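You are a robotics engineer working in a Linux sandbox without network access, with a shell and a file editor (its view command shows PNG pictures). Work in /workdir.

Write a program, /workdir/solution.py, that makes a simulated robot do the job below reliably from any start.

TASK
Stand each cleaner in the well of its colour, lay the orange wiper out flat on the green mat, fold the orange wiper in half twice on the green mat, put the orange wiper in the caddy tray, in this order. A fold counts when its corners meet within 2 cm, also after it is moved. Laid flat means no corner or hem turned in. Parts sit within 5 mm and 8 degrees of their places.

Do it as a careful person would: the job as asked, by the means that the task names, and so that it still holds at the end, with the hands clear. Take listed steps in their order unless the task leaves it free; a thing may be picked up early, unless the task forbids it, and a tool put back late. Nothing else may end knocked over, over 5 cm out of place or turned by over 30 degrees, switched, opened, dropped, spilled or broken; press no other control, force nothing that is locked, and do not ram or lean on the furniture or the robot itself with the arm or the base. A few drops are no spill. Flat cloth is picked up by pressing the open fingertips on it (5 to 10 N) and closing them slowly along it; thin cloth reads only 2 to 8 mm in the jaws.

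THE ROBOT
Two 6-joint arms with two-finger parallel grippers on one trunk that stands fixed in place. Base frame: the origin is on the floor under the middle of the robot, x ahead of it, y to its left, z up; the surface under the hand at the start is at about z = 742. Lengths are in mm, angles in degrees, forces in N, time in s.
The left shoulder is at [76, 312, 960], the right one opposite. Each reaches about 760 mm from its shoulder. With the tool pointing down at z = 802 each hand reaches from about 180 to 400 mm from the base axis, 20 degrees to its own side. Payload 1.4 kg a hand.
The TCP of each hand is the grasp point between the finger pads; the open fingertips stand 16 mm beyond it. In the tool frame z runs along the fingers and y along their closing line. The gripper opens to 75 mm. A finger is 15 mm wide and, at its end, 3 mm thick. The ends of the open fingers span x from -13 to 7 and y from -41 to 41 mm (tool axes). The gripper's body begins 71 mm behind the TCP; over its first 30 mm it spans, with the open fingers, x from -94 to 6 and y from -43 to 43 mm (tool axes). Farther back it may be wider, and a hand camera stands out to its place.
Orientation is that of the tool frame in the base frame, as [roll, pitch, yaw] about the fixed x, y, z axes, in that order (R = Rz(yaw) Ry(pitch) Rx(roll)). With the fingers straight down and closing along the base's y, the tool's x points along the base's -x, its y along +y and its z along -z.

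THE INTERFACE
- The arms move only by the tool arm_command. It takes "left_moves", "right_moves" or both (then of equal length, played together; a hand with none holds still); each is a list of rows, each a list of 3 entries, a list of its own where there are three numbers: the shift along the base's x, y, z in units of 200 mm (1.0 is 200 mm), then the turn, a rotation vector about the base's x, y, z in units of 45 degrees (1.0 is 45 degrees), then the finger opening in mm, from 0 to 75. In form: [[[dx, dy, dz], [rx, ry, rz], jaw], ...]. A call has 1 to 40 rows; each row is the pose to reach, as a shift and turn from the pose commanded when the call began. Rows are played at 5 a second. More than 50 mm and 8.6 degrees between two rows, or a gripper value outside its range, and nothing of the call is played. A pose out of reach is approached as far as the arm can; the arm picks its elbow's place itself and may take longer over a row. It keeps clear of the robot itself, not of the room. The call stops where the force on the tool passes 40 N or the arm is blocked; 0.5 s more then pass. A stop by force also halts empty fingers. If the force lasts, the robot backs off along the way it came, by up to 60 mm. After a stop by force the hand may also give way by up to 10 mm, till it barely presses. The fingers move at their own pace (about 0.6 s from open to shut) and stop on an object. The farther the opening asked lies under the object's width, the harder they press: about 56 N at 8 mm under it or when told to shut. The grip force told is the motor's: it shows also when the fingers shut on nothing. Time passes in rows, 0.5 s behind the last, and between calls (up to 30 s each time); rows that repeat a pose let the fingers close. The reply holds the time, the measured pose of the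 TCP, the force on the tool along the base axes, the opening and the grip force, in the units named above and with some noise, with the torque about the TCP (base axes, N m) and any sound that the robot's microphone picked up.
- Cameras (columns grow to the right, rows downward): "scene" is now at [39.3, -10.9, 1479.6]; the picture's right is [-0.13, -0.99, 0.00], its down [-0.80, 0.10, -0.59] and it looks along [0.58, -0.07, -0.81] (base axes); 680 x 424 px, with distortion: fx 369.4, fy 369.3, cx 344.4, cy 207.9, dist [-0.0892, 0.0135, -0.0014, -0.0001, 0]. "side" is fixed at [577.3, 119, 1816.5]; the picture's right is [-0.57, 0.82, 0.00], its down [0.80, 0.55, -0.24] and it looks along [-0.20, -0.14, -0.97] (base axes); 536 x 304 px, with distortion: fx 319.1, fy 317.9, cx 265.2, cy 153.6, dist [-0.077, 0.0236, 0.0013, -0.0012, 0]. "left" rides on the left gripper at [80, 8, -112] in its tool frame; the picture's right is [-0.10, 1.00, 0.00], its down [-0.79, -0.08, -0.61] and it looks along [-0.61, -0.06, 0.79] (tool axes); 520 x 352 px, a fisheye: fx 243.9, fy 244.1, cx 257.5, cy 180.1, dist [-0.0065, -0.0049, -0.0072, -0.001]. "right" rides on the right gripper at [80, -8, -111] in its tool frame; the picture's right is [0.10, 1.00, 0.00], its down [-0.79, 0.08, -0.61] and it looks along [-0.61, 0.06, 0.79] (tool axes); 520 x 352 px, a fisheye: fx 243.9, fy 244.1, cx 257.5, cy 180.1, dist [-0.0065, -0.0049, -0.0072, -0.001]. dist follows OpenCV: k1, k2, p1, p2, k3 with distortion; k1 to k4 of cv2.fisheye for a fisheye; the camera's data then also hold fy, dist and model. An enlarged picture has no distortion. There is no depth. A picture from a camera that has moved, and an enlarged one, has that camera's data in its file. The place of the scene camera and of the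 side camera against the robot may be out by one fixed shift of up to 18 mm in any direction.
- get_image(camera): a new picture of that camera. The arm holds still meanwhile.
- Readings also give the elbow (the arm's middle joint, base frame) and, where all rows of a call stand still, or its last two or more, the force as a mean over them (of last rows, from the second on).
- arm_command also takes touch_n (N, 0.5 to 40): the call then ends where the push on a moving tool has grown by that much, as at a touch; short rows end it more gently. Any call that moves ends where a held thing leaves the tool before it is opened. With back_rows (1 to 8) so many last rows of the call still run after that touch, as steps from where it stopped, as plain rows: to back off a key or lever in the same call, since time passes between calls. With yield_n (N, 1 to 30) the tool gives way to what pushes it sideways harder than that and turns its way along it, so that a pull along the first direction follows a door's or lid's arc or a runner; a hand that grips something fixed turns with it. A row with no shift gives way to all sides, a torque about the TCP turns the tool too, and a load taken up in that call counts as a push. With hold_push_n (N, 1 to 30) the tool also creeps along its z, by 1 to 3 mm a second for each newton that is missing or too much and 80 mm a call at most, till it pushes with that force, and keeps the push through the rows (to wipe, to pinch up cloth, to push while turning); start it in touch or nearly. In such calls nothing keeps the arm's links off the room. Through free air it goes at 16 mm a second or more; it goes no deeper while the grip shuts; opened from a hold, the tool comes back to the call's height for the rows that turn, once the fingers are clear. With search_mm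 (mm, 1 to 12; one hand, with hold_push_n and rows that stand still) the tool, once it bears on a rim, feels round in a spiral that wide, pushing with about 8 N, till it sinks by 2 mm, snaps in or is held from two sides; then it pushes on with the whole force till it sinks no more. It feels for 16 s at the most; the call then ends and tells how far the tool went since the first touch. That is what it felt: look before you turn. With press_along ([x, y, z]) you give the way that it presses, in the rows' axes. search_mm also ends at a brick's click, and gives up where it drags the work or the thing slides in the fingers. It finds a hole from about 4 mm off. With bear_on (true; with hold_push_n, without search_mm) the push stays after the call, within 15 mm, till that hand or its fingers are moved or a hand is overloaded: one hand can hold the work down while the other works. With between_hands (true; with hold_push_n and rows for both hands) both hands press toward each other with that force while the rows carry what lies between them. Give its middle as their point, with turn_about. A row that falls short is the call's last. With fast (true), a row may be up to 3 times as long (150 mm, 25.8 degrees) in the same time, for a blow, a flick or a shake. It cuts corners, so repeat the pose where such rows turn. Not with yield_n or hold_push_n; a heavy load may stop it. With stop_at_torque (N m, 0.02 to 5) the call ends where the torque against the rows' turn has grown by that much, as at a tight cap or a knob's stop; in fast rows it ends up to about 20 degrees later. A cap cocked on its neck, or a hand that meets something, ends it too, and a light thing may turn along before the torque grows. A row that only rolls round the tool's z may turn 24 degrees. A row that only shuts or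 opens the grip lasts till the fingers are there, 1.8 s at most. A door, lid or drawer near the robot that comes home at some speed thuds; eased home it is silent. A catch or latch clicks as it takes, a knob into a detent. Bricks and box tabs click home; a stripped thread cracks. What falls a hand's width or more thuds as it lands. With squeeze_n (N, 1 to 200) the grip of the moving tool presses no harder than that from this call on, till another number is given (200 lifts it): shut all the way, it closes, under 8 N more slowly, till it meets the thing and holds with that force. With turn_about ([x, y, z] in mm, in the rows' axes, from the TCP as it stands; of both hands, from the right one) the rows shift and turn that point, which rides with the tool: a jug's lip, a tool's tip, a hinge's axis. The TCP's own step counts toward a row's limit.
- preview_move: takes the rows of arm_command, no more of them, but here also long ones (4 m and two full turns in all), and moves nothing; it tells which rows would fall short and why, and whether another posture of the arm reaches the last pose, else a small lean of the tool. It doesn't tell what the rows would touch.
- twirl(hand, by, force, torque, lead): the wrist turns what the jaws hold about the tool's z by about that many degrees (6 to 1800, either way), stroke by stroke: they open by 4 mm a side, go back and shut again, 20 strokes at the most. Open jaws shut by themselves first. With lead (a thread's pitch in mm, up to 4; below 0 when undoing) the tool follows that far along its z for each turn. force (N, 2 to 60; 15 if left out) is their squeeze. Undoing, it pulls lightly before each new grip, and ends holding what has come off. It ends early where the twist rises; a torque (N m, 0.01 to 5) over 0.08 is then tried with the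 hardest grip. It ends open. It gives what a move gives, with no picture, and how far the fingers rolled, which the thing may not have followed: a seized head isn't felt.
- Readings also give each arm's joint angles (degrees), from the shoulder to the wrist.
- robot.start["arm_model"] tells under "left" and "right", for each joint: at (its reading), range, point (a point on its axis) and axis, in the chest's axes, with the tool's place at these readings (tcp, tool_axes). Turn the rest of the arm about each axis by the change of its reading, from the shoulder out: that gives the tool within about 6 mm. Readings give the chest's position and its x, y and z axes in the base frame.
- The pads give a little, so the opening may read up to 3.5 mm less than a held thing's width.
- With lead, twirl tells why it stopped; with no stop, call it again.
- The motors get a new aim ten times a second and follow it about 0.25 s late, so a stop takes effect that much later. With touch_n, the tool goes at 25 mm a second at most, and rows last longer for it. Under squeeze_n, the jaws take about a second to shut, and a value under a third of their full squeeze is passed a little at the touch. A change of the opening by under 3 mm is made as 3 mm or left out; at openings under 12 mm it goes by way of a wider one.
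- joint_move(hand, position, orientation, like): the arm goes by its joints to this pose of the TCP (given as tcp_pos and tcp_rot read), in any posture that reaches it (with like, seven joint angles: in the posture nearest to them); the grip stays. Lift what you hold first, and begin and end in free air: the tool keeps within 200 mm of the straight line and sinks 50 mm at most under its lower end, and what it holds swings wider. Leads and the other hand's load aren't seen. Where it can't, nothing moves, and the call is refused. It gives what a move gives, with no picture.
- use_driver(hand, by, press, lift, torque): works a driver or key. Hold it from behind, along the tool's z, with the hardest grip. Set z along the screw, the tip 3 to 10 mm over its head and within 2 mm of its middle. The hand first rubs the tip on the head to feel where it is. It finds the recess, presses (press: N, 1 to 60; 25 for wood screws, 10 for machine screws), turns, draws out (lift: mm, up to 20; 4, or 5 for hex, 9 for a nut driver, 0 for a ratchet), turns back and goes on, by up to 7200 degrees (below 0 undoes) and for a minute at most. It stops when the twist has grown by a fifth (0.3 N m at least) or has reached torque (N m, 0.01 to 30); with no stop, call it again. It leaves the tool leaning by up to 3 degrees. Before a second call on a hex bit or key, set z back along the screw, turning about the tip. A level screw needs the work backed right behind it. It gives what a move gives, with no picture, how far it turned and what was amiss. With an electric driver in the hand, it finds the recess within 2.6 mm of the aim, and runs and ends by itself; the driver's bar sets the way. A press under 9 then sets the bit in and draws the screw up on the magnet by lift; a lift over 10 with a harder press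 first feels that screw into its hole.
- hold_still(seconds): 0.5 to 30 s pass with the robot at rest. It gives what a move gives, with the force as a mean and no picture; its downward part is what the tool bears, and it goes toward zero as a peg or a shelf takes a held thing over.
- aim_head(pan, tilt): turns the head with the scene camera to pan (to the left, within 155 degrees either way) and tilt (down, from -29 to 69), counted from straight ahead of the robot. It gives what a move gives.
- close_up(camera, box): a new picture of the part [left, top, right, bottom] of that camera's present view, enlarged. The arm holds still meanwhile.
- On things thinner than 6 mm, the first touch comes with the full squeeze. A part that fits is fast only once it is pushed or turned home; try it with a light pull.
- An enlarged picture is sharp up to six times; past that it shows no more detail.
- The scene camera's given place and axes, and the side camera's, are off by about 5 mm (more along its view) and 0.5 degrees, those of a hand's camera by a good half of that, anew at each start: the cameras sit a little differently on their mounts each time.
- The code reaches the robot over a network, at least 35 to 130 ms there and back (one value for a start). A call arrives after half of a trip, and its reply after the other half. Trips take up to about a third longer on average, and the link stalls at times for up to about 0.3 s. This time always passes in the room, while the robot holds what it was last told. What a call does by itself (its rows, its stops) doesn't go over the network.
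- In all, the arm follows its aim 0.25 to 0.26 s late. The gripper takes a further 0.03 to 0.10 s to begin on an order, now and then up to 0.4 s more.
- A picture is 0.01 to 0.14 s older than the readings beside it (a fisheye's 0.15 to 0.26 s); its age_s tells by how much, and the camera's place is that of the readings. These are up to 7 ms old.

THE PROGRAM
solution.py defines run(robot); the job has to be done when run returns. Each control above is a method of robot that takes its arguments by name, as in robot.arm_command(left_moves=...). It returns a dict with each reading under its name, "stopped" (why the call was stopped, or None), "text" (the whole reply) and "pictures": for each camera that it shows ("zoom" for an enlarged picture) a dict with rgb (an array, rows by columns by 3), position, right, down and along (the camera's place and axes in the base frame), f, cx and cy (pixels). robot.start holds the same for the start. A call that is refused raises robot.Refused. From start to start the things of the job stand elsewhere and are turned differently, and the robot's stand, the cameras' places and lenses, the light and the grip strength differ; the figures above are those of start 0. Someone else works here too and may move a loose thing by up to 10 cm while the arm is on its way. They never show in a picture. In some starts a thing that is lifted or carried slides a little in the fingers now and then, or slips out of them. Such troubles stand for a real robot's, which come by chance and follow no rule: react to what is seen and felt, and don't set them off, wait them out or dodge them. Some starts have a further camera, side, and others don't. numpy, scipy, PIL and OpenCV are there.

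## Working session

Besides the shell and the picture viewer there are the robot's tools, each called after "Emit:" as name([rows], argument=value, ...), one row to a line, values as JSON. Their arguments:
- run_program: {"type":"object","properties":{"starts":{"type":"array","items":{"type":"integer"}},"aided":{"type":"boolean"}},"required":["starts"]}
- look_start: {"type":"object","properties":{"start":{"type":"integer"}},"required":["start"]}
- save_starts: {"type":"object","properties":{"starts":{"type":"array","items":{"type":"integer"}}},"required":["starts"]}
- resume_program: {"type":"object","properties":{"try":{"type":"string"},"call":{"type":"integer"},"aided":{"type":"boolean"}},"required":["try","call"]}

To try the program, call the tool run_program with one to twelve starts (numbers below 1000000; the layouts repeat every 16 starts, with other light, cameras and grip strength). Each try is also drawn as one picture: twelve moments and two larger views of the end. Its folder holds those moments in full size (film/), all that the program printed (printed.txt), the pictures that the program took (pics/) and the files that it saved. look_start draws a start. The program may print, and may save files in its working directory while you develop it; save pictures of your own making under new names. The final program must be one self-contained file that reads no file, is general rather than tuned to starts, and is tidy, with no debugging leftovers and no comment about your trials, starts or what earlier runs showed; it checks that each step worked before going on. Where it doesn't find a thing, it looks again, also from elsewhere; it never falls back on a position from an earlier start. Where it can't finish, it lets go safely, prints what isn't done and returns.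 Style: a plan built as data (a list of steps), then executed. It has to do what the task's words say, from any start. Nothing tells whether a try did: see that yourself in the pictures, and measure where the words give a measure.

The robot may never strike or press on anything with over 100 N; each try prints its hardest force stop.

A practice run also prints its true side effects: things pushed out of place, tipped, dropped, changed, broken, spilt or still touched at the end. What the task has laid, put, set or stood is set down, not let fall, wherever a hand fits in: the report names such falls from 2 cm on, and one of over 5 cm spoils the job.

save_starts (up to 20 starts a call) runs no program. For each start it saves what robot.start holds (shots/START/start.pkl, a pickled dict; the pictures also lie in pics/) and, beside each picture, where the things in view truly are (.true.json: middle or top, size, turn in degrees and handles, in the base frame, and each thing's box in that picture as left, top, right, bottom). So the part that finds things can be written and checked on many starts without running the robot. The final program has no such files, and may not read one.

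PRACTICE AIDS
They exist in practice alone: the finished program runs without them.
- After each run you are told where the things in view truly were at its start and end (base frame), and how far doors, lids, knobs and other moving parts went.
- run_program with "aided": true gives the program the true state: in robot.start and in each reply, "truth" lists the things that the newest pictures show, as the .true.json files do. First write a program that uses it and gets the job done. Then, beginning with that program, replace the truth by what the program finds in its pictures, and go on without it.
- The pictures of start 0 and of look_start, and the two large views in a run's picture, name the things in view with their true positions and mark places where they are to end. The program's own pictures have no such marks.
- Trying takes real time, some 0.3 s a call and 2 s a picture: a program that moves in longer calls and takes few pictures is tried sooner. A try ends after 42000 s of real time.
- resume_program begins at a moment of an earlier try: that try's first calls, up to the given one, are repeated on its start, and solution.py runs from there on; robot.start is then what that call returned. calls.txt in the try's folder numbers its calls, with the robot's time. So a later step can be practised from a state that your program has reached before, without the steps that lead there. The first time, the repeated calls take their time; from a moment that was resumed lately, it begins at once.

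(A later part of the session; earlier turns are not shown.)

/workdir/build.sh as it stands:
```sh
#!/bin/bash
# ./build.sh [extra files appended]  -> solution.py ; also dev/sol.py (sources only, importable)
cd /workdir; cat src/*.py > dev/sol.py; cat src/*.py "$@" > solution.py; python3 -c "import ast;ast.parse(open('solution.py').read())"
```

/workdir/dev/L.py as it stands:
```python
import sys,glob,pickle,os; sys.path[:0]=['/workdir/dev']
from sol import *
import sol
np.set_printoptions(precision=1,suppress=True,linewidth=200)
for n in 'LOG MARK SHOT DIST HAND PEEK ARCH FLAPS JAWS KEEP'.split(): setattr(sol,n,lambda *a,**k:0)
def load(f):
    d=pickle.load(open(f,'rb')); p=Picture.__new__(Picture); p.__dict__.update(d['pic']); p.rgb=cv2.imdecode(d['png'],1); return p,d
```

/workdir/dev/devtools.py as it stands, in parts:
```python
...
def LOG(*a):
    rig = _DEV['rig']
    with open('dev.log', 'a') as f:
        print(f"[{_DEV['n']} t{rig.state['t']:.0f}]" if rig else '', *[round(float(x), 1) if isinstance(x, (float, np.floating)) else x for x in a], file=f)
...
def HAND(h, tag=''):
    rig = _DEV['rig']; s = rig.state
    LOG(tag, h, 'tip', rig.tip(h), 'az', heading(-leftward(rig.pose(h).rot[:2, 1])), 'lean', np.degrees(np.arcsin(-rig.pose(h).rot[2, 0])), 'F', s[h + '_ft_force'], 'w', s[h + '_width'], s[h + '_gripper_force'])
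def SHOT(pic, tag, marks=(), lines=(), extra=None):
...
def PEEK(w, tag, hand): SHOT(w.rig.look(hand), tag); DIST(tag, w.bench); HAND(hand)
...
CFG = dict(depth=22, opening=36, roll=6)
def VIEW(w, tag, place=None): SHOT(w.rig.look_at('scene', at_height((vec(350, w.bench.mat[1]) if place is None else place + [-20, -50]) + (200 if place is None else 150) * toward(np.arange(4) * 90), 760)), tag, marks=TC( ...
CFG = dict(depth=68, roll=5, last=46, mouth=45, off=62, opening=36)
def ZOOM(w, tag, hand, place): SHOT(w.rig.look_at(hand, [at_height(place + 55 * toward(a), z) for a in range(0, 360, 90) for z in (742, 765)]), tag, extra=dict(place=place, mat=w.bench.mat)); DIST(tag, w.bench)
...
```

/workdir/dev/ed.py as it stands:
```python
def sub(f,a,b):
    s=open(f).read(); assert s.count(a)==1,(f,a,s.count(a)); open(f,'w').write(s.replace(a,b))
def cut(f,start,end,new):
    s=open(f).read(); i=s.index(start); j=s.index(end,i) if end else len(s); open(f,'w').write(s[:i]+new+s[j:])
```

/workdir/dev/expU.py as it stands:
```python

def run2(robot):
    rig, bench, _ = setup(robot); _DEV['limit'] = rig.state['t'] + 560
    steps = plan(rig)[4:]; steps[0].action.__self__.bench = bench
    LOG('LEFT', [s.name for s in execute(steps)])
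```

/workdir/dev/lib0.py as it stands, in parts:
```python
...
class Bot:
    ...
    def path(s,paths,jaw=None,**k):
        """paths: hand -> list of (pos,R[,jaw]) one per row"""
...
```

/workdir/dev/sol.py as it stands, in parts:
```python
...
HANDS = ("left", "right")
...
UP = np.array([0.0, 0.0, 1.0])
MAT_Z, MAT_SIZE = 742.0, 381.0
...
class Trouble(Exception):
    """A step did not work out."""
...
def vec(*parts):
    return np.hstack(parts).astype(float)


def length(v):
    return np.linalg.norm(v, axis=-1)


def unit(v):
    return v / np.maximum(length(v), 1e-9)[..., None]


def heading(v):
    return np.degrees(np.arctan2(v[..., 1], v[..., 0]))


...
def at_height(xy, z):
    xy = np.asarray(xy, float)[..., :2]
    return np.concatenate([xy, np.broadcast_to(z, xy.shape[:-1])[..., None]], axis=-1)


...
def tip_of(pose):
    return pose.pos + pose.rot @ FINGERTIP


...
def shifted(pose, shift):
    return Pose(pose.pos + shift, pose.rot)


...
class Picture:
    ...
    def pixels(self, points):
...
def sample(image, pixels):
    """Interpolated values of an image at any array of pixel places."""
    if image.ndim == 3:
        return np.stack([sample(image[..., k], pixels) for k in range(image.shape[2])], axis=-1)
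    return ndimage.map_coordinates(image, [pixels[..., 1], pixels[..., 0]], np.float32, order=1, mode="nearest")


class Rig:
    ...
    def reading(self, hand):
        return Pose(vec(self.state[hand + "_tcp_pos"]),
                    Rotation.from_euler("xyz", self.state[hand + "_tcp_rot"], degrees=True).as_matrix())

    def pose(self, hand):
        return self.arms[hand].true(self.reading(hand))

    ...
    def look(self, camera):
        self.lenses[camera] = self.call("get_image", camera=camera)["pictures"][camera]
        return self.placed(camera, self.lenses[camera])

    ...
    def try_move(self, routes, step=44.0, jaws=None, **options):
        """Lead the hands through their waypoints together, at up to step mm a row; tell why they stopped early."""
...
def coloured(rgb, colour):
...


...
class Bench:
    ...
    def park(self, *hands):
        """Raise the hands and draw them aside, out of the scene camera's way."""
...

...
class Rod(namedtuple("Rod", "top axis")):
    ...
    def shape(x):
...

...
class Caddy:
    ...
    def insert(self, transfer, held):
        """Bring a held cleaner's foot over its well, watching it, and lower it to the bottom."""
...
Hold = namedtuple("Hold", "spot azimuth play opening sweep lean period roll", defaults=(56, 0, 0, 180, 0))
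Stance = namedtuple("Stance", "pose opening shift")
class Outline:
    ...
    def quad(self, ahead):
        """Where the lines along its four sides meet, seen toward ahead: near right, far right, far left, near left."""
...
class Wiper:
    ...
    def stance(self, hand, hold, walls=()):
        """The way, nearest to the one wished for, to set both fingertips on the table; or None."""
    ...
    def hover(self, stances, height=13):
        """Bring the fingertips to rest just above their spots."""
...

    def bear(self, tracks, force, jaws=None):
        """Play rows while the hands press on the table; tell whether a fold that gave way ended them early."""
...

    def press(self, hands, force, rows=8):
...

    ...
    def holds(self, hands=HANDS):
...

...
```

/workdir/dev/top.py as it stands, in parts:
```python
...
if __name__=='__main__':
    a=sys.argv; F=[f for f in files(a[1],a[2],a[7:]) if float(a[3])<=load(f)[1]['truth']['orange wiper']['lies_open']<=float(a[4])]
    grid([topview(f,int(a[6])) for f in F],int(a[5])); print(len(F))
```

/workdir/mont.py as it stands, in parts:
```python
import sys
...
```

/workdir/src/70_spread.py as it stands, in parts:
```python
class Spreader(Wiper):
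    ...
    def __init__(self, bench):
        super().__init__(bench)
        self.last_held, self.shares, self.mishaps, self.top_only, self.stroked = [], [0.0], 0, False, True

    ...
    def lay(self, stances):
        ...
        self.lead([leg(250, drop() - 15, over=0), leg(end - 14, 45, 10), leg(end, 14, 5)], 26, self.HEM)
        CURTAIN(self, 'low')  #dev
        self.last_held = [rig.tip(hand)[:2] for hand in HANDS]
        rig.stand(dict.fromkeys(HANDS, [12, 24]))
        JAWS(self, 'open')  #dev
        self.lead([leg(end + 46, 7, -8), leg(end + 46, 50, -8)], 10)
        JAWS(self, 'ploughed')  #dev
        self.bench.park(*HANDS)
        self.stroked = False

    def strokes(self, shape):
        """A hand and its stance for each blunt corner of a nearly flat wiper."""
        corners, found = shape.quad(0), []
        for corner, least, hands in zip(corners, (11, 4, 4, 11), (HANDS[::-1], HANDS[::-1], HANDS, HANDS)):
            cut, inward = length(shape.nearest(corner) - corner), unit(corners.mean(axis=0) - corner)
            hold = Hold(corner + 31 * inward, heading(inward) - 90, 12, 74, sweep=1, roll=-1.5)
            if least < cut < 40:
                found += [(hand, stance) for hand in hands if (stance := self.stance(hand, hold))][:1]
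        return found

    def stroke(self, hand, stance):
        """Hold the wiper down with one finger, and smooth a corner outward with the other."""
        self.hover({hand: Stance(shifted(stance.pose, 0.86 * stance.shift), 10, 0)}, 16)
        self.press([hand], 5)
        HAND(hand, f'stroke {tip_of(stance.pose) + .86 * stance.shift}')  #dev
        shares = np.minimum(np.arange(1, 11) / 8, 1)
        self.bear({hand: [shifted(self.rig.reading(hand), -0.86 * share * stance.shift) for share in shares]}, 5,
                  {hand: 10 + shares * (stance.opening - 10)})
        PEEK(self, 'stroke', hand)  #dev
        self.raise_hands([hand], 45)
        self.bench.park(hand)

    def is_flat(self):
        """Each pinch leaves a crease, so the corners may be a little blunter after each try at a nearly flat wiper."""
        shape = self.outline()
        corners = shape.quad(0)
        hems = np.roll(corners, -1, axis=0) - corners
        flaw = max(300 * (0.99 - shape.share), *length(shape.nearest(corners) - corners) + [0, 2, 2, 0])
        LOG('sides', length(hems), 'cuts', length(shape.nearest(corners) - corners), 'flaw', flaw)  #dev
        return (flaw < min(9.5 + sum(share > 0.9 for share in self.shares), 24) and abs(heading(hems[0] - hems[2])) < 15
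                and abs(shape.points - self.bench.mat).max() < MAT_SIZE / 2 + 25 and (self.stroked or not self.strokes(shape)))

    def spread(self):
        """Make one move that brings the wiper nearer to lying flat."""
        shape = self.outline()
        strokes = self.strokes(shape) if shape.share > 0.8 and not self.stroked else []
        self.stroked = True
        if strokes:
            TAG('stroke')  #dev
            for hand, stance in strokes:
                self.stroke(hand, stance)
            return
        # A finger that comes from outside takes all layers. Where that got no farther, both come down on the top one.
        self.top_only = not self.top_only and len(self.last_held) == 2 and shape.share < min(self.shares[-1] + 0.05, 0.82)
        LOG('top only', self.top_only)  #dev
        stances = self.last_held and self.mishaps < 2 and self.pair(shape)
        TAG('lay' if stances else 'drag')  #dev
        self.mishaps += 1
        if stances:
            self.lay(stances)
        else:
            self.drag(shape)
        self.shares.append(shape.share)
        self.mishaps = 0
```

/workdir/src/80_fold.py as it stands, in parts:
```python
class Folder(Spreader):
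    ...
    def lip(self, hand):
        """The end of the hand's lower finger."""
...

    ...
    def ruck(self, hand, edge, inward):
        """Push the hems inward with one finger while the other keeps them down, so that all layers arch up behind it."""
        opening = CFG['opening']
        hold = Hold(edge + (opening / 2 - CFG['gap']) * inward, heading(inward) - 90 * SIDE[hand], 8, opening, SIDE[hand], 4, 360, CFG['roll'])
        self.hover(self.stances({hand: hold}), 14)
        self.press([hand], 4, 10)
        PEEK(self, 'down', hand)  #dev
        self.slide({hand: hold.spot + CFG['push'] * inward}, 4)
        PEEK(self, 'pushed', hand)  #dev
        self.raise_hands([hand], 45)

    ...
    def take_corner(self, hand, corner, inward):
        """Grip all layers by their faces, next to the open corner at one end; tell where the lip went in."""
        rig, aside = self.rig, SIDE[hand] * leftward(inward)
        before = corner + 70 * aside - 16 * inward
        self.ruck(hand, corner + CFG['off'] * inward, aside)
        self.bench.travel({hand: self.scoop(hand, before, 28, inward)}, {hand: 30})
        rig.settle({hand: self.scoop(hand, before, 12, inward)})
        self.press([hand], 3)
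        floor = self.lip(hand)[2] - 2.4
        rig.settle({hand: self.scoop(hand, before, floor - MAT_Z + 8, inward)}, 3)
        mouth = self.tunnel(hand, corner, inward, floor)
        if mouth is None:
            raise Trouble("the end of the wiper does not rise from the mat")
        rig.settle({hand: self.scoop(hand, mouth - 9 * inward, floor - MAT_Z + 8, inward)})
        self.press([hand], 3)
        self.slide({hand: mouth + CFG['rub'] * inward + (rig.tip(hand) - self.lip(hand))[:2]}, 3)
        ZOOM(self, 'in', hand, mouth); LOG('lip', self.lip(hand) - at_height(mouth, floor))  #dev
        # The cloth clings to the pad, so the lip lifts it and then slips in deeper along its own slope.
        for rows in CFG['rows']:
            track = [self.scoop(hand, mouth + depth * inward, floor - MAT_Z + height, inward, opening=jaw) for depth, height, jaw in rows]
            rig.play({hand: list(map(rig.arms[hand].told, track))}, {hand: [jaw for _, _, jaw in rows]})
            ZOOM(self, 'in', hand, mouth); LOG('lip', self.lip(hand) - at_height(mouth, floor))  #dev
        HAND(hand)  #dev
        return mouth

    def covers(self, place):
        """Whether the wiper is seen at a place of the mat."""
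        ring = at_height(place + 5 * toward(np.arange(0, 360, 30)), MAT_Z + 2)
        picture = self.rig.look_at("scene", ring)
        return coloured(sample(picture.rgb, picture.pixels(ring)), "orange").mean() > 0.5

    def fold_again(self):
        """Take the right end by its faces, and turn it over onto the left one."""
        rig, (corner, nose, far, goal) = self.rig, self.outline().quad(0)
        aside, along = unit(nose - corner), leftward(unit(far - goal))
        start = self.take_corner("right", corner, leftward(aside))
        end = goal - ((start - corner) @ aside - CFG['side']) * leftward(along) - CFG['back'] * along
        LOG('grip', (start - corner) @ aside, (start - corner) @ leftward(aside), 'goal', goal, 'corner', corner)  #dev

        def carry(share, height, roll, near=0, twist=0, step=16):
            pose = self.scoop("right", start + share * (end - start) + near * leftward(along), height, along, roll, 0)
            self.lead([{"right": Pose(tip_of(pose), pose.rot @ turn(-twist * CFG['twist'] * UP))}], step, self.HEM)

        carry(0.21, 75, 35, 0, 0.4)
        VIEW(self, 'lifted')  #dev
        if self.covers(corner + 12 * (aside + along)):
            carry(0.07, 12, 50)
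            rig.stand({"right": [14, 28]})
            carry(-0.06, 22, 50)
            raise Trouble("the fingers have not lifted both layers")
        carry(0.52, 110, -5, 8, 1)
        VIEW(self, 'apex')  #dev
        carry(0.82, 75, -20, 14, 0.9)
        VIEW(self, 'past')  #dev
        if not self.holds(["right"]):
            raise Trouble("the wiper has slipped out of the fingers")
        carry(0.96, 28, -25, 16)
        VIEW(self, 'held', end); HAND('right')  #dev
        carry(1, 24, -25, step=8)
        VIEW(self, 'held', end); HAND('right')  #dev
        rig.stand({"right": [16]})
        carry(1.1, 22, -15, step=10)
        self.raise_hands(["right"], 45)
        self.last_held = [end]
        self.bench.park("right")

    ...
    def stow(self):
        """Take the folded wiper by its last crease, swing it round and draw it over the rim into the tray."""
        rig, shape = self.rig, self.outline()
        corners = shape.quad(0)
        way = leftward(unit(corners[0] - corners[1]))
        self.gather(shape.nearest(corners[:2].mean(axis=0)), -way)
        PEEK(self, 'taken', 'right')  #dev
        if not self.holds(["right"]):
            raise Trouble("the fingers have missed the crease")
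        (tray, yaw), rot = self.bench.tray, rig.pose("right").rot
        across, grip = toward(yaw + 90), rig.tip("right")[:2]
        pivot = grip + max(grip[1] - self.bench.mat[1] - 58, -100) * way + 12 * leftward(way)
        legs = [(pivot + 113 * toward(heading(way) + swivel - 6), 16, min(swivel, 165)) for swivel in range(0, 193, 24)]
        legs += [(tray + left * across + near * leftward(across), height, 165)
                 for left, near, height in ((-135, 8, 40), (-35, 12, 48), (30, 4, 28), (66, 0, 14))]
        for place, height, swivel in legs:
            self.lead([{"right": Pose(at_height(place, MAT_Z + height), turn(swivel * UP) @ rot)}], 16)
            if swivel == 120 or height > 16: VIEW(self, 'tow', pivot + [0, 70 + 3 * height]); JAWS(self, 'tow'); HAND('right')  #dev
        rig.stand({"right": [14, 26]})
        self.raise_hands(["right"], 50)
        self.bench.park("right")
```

View /workdir/v/m.png

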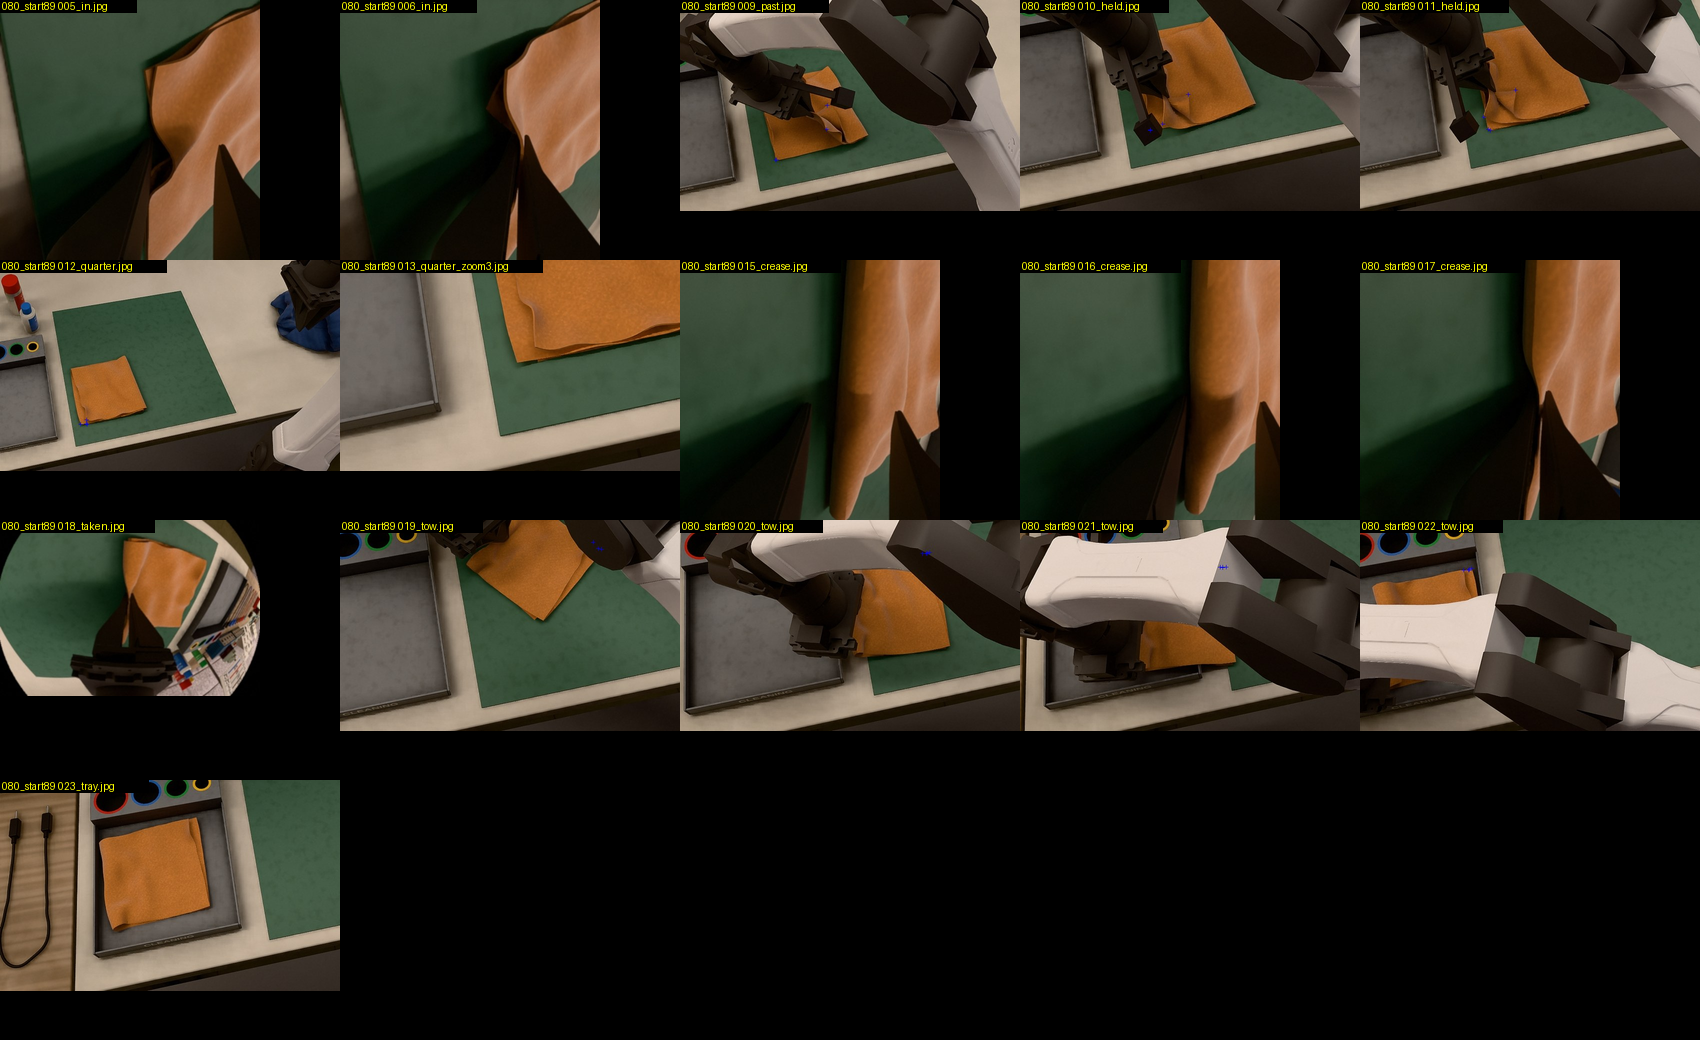

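```bash
cd /workdir/dev && sed -i "s/if float(a\[3\])<=load/if load(f)[1]['extra'] and float(a[3])<=load/" top.py && rm ../v/m.png; python top.py 071 'lay|stroke' 0.84 1.1 9 200 90 92 95 96 99 89
```

```text
43
```

View /workdir/v/m.png

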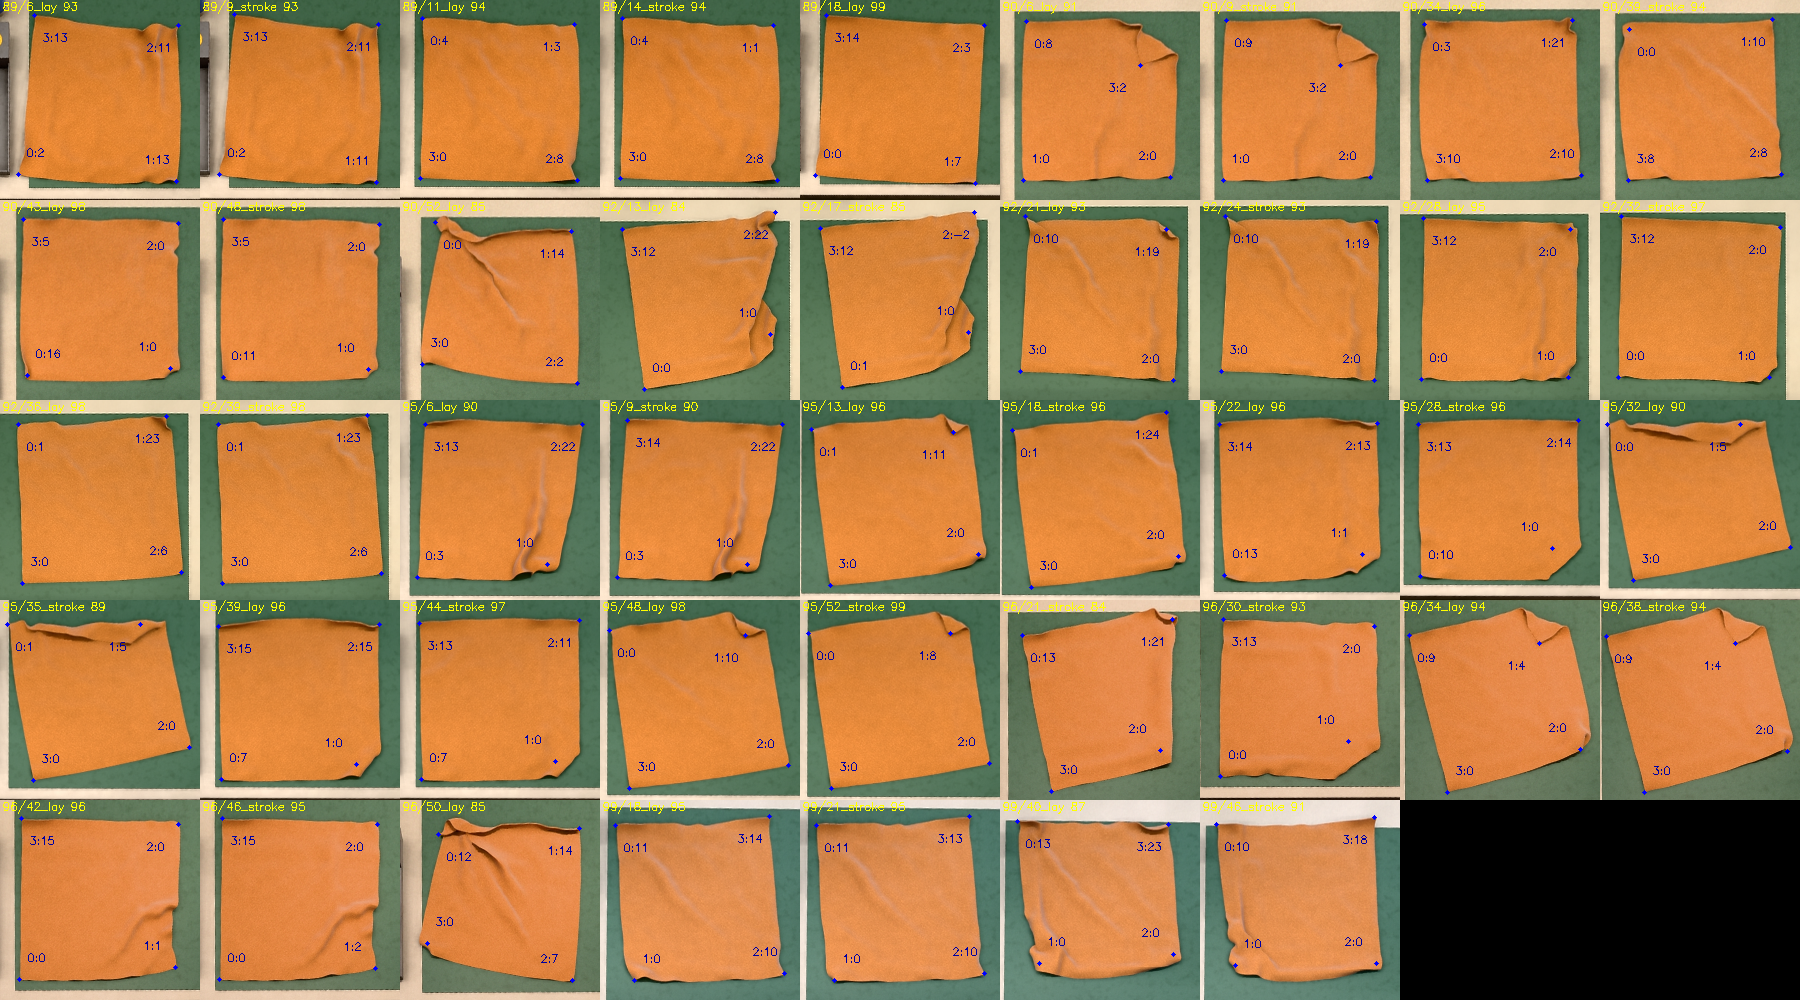

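```bash
cd /workdir && grep -a "stroke\|sides" runs/071_start95/dev.log | tail -8 | cut -c1-200; grep -a "stroke\|sides" runs/071_start96/dev.log | sed -n '18,40p' | cut -c1-200; python mont.py v/m.png 5 0.7 $(ls runs/071_start95/my/0{1[4-7],49,5[01]}_stroke.jpg runs/071_start96/my/03[5-7]_stroke.jpg runs/071_start90/my/00[78]_stroke.jpg 2>/dev/null)
```

```text
[264 t529] sides [295.4 292.5 300.4 294.6] cuts [31.2  3.1  4.6  5.8] flaw 31.2
[283 t576] sides [294.2 287.4 302.  298.5] cuts [ 4.8 35.1  6.8  4.7] flaw 37.1
[287 t582] stroke [ 514.  -208.9  744. ] right tip [ 513.7 -209.6  746.6] az 53.7 lean -0.1 F [0.0, 0.0, 7.3] w 10.5 0.0
[289 t585] stroke C [[527, 40, 743], [521, -220, 751], [285, -295, 743], [239, -2, 743]] d [260, 247, 296, 291, 413, 356] top 756.0 open 0.99
[294 t596] stroke [492.3  -9.9 744. ] left tip [492.  -10.1 743.9] az -38.2 lean 14.7 F [1.2, -1.8, 4.8] w 10.2 0.0
[296 t599] stroke C [[526, 39, 743], [521, -220, 751], [285, -295, 743], [239, -2, 743]] d [259, 247, 296, 289, 411, 356] top 756.0 open 0.98
[299 t605] == stroke 0.985 C [[527, 40, 743], [521, -220, 751], [285, -295, 743], [239, -2, 743]] d [260, 247, 296, 291, 413, 356] top 756.0 open 0.99
[299 t605] sides [294.1 293.5 299.3 296.3] cuts [ 4.1 27.5  6.4  5.1] flaw 29.5
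[201 t408] stroke [488.1 -18.7 744. ] left tip [488.3 -19.3 744.7] az -40.4 lean 19.9 F [0.3, 0.0, 9.7] w 10.2 0.0
[203 t410] stroke C [[234, 11, 743], [300, -227, 743], [512, -275, 743], [515, 4, 757]] d [246, 217, 279, 281, 398, 315] top 757.0 open 0.93
[206 t416] == stroke 0.928 C [[234, 11, 743], [300, -227, 743], [512, -275, 743], [516, 4, 756]] d [246, 217, 279, 282, 398, 316] top 756.0 open 0.93
[206 t416] sides [288.3 285.5 287.  297.2] cuts [48.5  5.9  5.4  1.6] flaw 48.5
[225 t457] sides [283.2 296.5 304.9 284.7] cuts [19.6 44.5  4.4  5.3] flaw 46.5
[229 t463] stroke [ 343.7 -251.6  744. ] right tip [ 344.3 -250.6  744.1] az -31.2 lean -0.3 F [-2.3, -0.2, 4.9] w 9.4 0.1
[231 t466] stroke C [[520, 39, 752], [508, -200, 747], [311, -296, 744], [235, -32, 743]] d [239, 219, 274, 293, 394, 320] top 757.0 open 0.95
[236 t477] stroke [491.3 -11.1 744. ] left tip [492.1 -11.9 744.4] az -31.8 lean 15.3 F [3.6, -1.7, 8.6] w 10.1 0.0
[238 t479] stroke C [[518, 38, 752], [508, -200, 747], [311, -296, 743], [235, -32, 743]] d [238, 219, 274, 291, 393, 320] top 757.0 open 0.94
[241 t485] == stroke 0.948 C [[518, 39, 752], [508, -200, 747], [311, -296, 743], [235, -32, 743]] d [239, 219, 274, 291, 393, 320] top 757.0 open 0.94
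[241 t485] sides [285.8 291.2 302.6 291.7] cuts [11.1 44.5  3.5  5.6] flaw 46.5
[262 t532] sides [287.1 297.5 304.1 278.3] cuts [11.3 10.1  2.8  5.8] flaw 12.1
[267 t539] stroke [ 285.5 -196.8  744. ] right tip [ 286.4 -196.4  744.4] az -47.0 lean -10.5 F [-1.1, -2.0, 11.2] w 10.4 0.1
[269 t542] stroke C [[234, 39, 743], [255, -248, 745], [523, -256, 743], [523, 34, 758]] d [287, 268, 290, 289, 412, 389] top 760.0 open 0.96
[274 t552] stroke [ 483.1 -217.3  744. ] right tip [ 483.5 -217.7  744.6] az 43.1 lean -0.4 F [-2.8, -0.4, 3.0] w 9.6 0.1
[276 t555] stroke C [[234, 39, 743], [255, -249, 745], [522, -252, 744], [523, 34, 758]] d [288, 267, 286, 289, 409, 389] top 760.0 open 0.95
[279 t559] == stroke 0.957 C [[234, 39, 743], [255, -249, 745], [523, -253, 743], [523, 34, 758]] d [288, 268, 287, 289, 410, 389] top 760.0 open 0.95
[279 t559] sides [281.3 297.1 306.7 278.5] cuts [ 7.4 12.1  3.7  7.1] flaw 14.1
[300 t607] sides [292.6 255.5 255.9 303.1] cuts [12.   7.6  1.9 23.2] flaw 41.4
```

View /workdir/v/m.png

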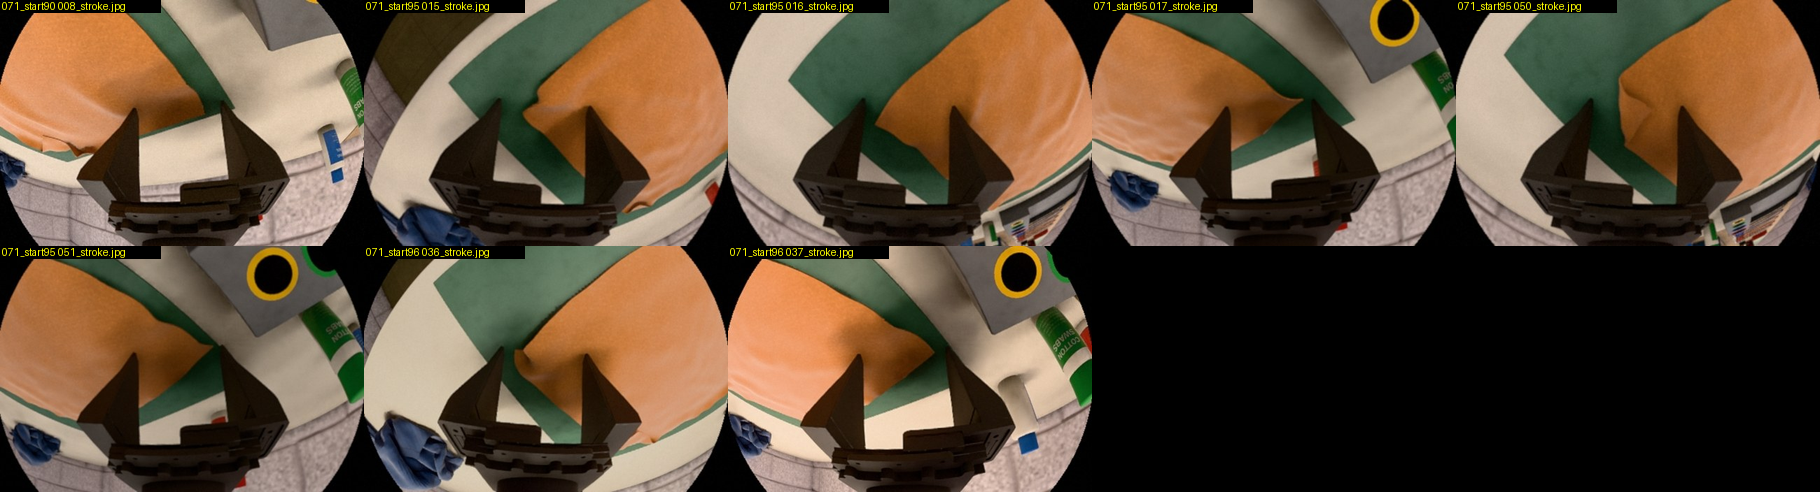

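```bash
cd /workdir && python - <<'E'
import sys; sys.path.insert(0,'dev')
from ed import *
f='src/70_spread.py'
cut(f,"    def strokes(","    def is_flat(",'''    def strokes(self, shape):
        """A hand, its stance and its run-up for each blunt corner of a nearly flat wiper.

        A corner that is turned in lies on top at the far hem, where it can be stroked open, but below at the near one."""
        corners, found = shape.quad(0), []
        near, far = (((11, 18), (5, 60)), ((0, 0), (11, 60)), ((0, 0), (0, 0)))[min(self.stroked, 2)]
        for corner, (least, most), hands in zip(corners, (near, far, far, near), (HANDS[::-1], HANDS[::-1], HANDS, HANDS)):
            gaps, diagonal = length(shape.points - corner), unit(corners.mean(axis=0) - corner)
            inward = unit(shape.points[gaps < gaps.min() + 2].mean(axis=0) - corner + max(25 - gaps.min(), 0) * diagonal)
            hold = Hold(corner + 31 * inward, heading(inward) - 90, 12, 74, sweep=1, roll=-1.5)
            if least < gaps.min() < most and shape.share > 0.86:
                found += [(hand, stance, vec(max(2 * gaps.min() - 40, 0) * inward, 0))
                          for hand in hands if (stance := self.stance(hand, hold))][:1]
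        return found

    def stroke(self, hand, stance, run_up):
        """Hold the wiper down with one finger, and smooth a corner outward with the other."""
        rig = self.rig
        self.hover({hand: Stance(shifted(stance.pose, 0.86 * stance.shift + run_up), 10, 0)}, 16)
        self.press([hand], 5)
        HAND(hand, f'stroke {tip_of(stance.pose) + .86 * stance.shift}')  #dev
        shares = np.minimum(np.arange(1, 11) / 8, 1)
        self.bear({hand: [shifted(rig.reading(hand), -0.86 * share * stance.shift) for share in shares]}, 5,
                  {hand: 10 + shares * (stance.opening - 10)})
        rig.try_move({hand: [shifted(rig.pose(hand), shift) for shift in (6 * UP, 6 * UP - run_up, 45 * UP - run_up)]}, 10)
        PEEK(self, 'stroked', hand)  #dev
        self.bench.park(hand)

''')
sub(f,"and (self.stroked or not self.strokes(shape)))","and not self.strokes(shape))")
sub(f,'''        strokes = self.strokes(shape) if shape.share > 0.8 and not self.stroked else []
        self.stroked = True
''','''        strokes = self.strokes(shape)
        self.stroked += 1
''')
sub(f,'''            for hand, stance in strokes:
                self.stroke(hand, stance)''','''            for stroke in strokes:
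                self.stroke(*stroke)''')
sub(f,"self.stroked = False","self.stroked = 0")
sub(f,"0, False, True","0, False, 2")
f='src/80_fold.py'
cut(f,"        carry(0.52, 110","        if not self.holds([\"right\"]):\n            raise Trouble(\"the wiper has slipped",'''        carry(0.52, 110, -5, 8, 1)
        carry(0.74, 88, -18, 12, 0.9)
        carry(0.88, 58, -25, 14, -0.5)
        VIEW(self, 'past')  #dev
''')
sub(f,'''        carry(0.96, 28, -25, 16)
        VIEW(self, 'held', end); HAND('right')  #dev
''','''        carry(0.96, 28, -25, 14, -0.5)
''')
sub(f,"        PEEK(self, 'down', hand)  #dev\n","")
sub(f,"if swivel == 120 or height > 16: VIEW","if height == 48: VIEW")
sub(f,'''        floor = self.lip(hand)[2] - 2.4
        ZOOM(self, 'crease', hand, edge); LOG('lip', self.lip(hand) - at_height(edge, floor))  #dev
''','''        floor = self.lip(hand)[2] - 2.4
''')
E
cat >> dev/devtools.py <<'E'
CFG.update(twist=45, side=7, back=19, rub=5, rows=[[(5, 5, 30), (6, 10, 30), (7, 11, 24), (8, 11, 18), (8, 12, 13), (8, 12, 0), (8, 12, 0), (8, 12, 0)]])
E
sed -i 's/+ 560/+ 520/' dev/expU.py; ./build.sh dev/devtools.py dev/setup.py dev/expU.py; cat /tmp/dry/k.py | head -60
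```

```text
import sys,time; sys.path[:0]=['/workdir','/workdir/dev']
import solution as S, numpy as np, os
from fake import Fake
from solution import *
if os.path.exists('dev.log'): os.remove('dev.log')
for n in 'MARK SHOT DIST HAND PEEK ARCH FLAPS JAWS CURTAIN VIEW ZOOM'.split(): setattr(S,n,lambda *a,**k:0)
if os.environ.get('V'): S.JAWS=lambda w,tag:print('      ',tag,*[f"{h[0]} {w.rig.tip(h).round()} az {azimuth_of(w.rig.pose(h)):.0f} dir {np.degrees(np.arcsin(w.rig.pose(h).rot[:2,2])).round()}" for h in HANDS]); S.PEEK=lambda w,tag,h:S.JAWS(w,tag); S.CURTAIN=S.JAWS
S.Arm.lower=lambda *a:0; S.Folder.covers=lambda *a:False; S.Folder.tunnel=lambda w,h,c,i,f:c+[55,0]; S.Folder.overhang=lambda *a:0
_st=S.Wiper.stances
def st2(self,h):
    r=_st(self,h)
    if os.environ.get("V"): print("       stance",*[f"{k[0]} az {azimuth_of(s.pose)-h[k].azimuth:.0f} lean {np.degrees(np.arcsin(-s.pose.rot[2,0])):.0f}" for k,s in r.items()])
    return r
S.Wiper.stances=st2
S.REGRIP=22; S.stagger=lambda *a:20; S._DEV['top']=0; S._DEV['truth']={'green mat':{'top':[0,0,0]}}
for st,mat in ((8,(360,-95)),(2,(410,-245)),(1,(360,-245)),(11,(360,-45)),(3,(360,-195)),(5,(410,-145))):
    r=Fake(st); rig=Rig(r); bench=Bench(rig); bench.mat=vec(mat); S._DEV['rig']=rig; furnish(bench)
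    P={h:rig.pose(h) for h in HANDS}; J={h:75 for h in HANDS}; worst=[99,99,99,99,0]; where=['']*5
    def check(h,p,R,j):
        P[h]=rig.arms[h].true(Pose(p,R)); J[h]=j; room=rig.arms[h].room(P[h]); c=rig.arms[h].clearance(P[h],gripper_points(j),bench.obstacles())
        g=KDTree(placed(P[OTHER[h]],gripper_points(J[OTHER[h]]))).query(placed(P[h],gripper_points(j)))[0].min()
        l=rig.arms[h].clearance(P[h],gripper_points(j),rig.arms[OTHER[h]].limbs(P[OTHER[h]]))
        for k,v in enumerate([room,c,g,l,-np.degrees(np.arccos(-P[h].rot[2,2]))]):
            if v<worst[k]: worst[k]=v; where[k]=f'{h[0]}{tip_of(P[h]).astype(int)}' if v<(3,12,3,3,-50)[k] else ''
    r.check=check
    def arm_command(_f=r.arm_command,**k):
        if 'left_moves' in k and 'right_moves' in k:
            r.check=None; p0={h:rig.reading(h) for h in HANDS}; out=_f(**k); r.check=check
            for rows in zip(k['left_moves'],k['right_moves']):
                for h,(d,t,j) in zip(HANDS,rows): P[h]=rig.arms[h].true(Pose(p0[h].pos+200*vec(d),turn(45*vec(t))@p0[h].rot)); J[h]=j
                for h,(d,t,j) in zip(HANDS,rows): check(h,p0[h].pos+200*vec(d),turn(45*vec(t))@p0[h].rot,j)
            return out
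        return _f(**k)
    r.arm_command=arm_command
    def poly(pts):
        pts=np.array(pts,float); return Outline(np.vstack([np.linspace(a,b,int(length(b-a)/2),endpoint=False) for a,b in zip(pts,np.roll(pts,-1,0))]))
    def rect(c,yaw,a,b): return poly([c+i*a*toward(yaw)+j*b*toward(yaw+90) for i,j in ((-1,-1),(1,-1),(1,1),(-1,1))])
    sp=Spreader(bench); w=Folder(bench); y=mat[1]
    blunt=poly(sp.target()+np.array([(-146,-120),(-120,-146),(120,-146),(146,-120),(146,120),(120,146),(-120,146),(-146,120)])); slim=rect(sp.target(),0,146,110); flat=rect(sp.target(),0,146,146); half=rect(vec(351,np.clip(-190,y-15,y+12)),0,73,146); quarter=rect(half.middle+[0,73],0,73,73)
    bench.park(*HANDS); print(mat)
    for name,shape,f in (('drag',quarter,lambda:sp.drag(quarter)),('lay',flat,lambda:(setattr(sp,'last_held',[flat.middle+[-140,140],flat.middle+[-140,-140]]),sp.lay(sp.pair(flat)))),('lay2',flat,lambda:(setattr(sp,'last_held',[flat.middle+[140,140],flat.middle+[140,-140]]),sp.lay(sp.pair(flat)))),('lay3',slim,lambda:sp.lay(sp.pair(slim))),('fold1',flat,w.fold_once),('fold2',half,w.fold_again),('stroke',blunt,lambda:[(print('    ',h,tip_of(s.pose).round(),round(azimuth_of(s.pose)),round(lean_of(s.pose))),sp.stroke(h,s)) for h,s in sp.strokes(blunt)]),('stow',quarter,w.stow)):
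        if len(sys.argv)>1 and name not in sys.argv: continue
        S.Wiper.outline=lambda self:shape; worst[:]=[99,99,99,99,0]; t=time.time(); t0=r.s['t']
        try: f()
        except Trouble as e: print(e); bench.park(*HANDS)
        print('  ',name,round(r.s['t']-t0),f's cpu {time.time()-t:.0f} room/clear/gap/limb/tilt',np.round(worst).astype(int),*where)
```

```bash
cd /workdir && python - <<'E'
import sys; sys.path.insert(0,'dev')
from ed import *
f='src/80_fold.py'
cut(f,"    def covers(","    def fold_again(",'''    def covers(self, places):
        """Whether the right hand's camera sees the wiper at these places of the mat."""
        picture = self.rig.look("right")
        SHOT(picture, 'covers', lines=[at_height(places, MAT_Z + 2)])  #dev
        return coloured(sample(picture.rgb, picture.pixels(at_height(places, MAT_Z + 2))), "orange").mean() > 0.5

''')
sub(f,"self.covers(corner + 12 * (aside + along))","self.covers(corner + 14 * along + np.arange(25, 70)[:, None] * aside)")
sub(f,"        VIEW(self, 'lifted')  #dev\n","")
E
./build.sh dev/devtools.py dev/setup.py dev/expU.py; cd /tmp/dry && sed -i "s/sp.stroke(h,s)) for h,s in sp.strokes(blunt)/sp.stroke(h,s,u)) for h,s,u in (setattr(sp,'stroked',0) or sp.strokes(blunt))/" k.py && python k.py fold2 stroke stow | grep -v "^     "
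```

```text
(360, -95)
   fold2 42 s cpu 1 room/clear/gap/limb/tilt [  2  17  99  99 -55] r[325  44 810]    r[ 347 -265  767]
   stroke 26 s cpu 1 room/clear/gap/limb/tilt [  9  27  99  99 -15]     
   stow 40 s cpu 2 room/clear/gap/limb/tilt [ 10  12  99  76 -55]     r[ 350 -119  783]
(410, -245)
   fold2 41 s cpu 1 room/clear/gap/limb/tilt [  8  30  99  99 -55]     r[ 340 -384  773]
   stroke 27 s cpu 1 room/clear/gap/limb/tilt [  7  25  99  99 -30]     
   stow 39 s cpu 1 room/clear/gap/limb/tilt [  9   5  99  99 -55]  r[343 145 755]   r[ 350 -242  783]
(360, -245)
   fold2 41 s cpu 1 room/clear/gap/limb/tilt [  8  23  99  99 -55]     r[ 340 -384  773]
   stroke 27 s cpu 1 room/clear/gap/limb/tilt [ 14  14  99  99 -30]     
   stow 41 s cpu 2 room/clear/gap/limb/tilt [  5   4  99  96 -55]  r[293 145 755]   r[ 350 -242  783]
(360, -45)
   fold2 42 s cpu 1 room/clear/gap/limb/tilt [  5  28  99  99 -55]     r[ 347 -215  804]
   stroke 26 s cpu 1 room/clear/gap/limb/tilt [  6  33  99  99 -10]     
   stow 41 s cpu 2 room/clear/gap/limb/tilt [  1  13  99  61 -55] r[293 345 805]    r[350 -69 783]
(360, -195)
   fold2 42 s cpu 2 room/clear/gap/limb/tilt [ 14  21  99  99 -55]     r[ 347 -345  767]
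   stroke 26 s cpu 1 room/clear/gap/limb/tilt [ 15  22  99  99 -25]     
   stow 40 s cpu 2 room/clear/gap/limb/tilt [  5  10  99  86 -55]  r[293 195 755]   r[ 350 -199  804]
(410, -145)
   fold2 42 s cpu 2 room/clear/gap/limb/tilt [ 13  10  99  99 -55]  r[ 347 -315  767]   r[ 362 -302  792]
   stroke 27 s cpu 1 room/clear/gap/limb/tilt [  9  25  99  99 -15]     
   stow 39 s cpu 1 room/clear/gap/limb/tilt [  9  12  99  99 -55]     r[ 350 -169  803]
```

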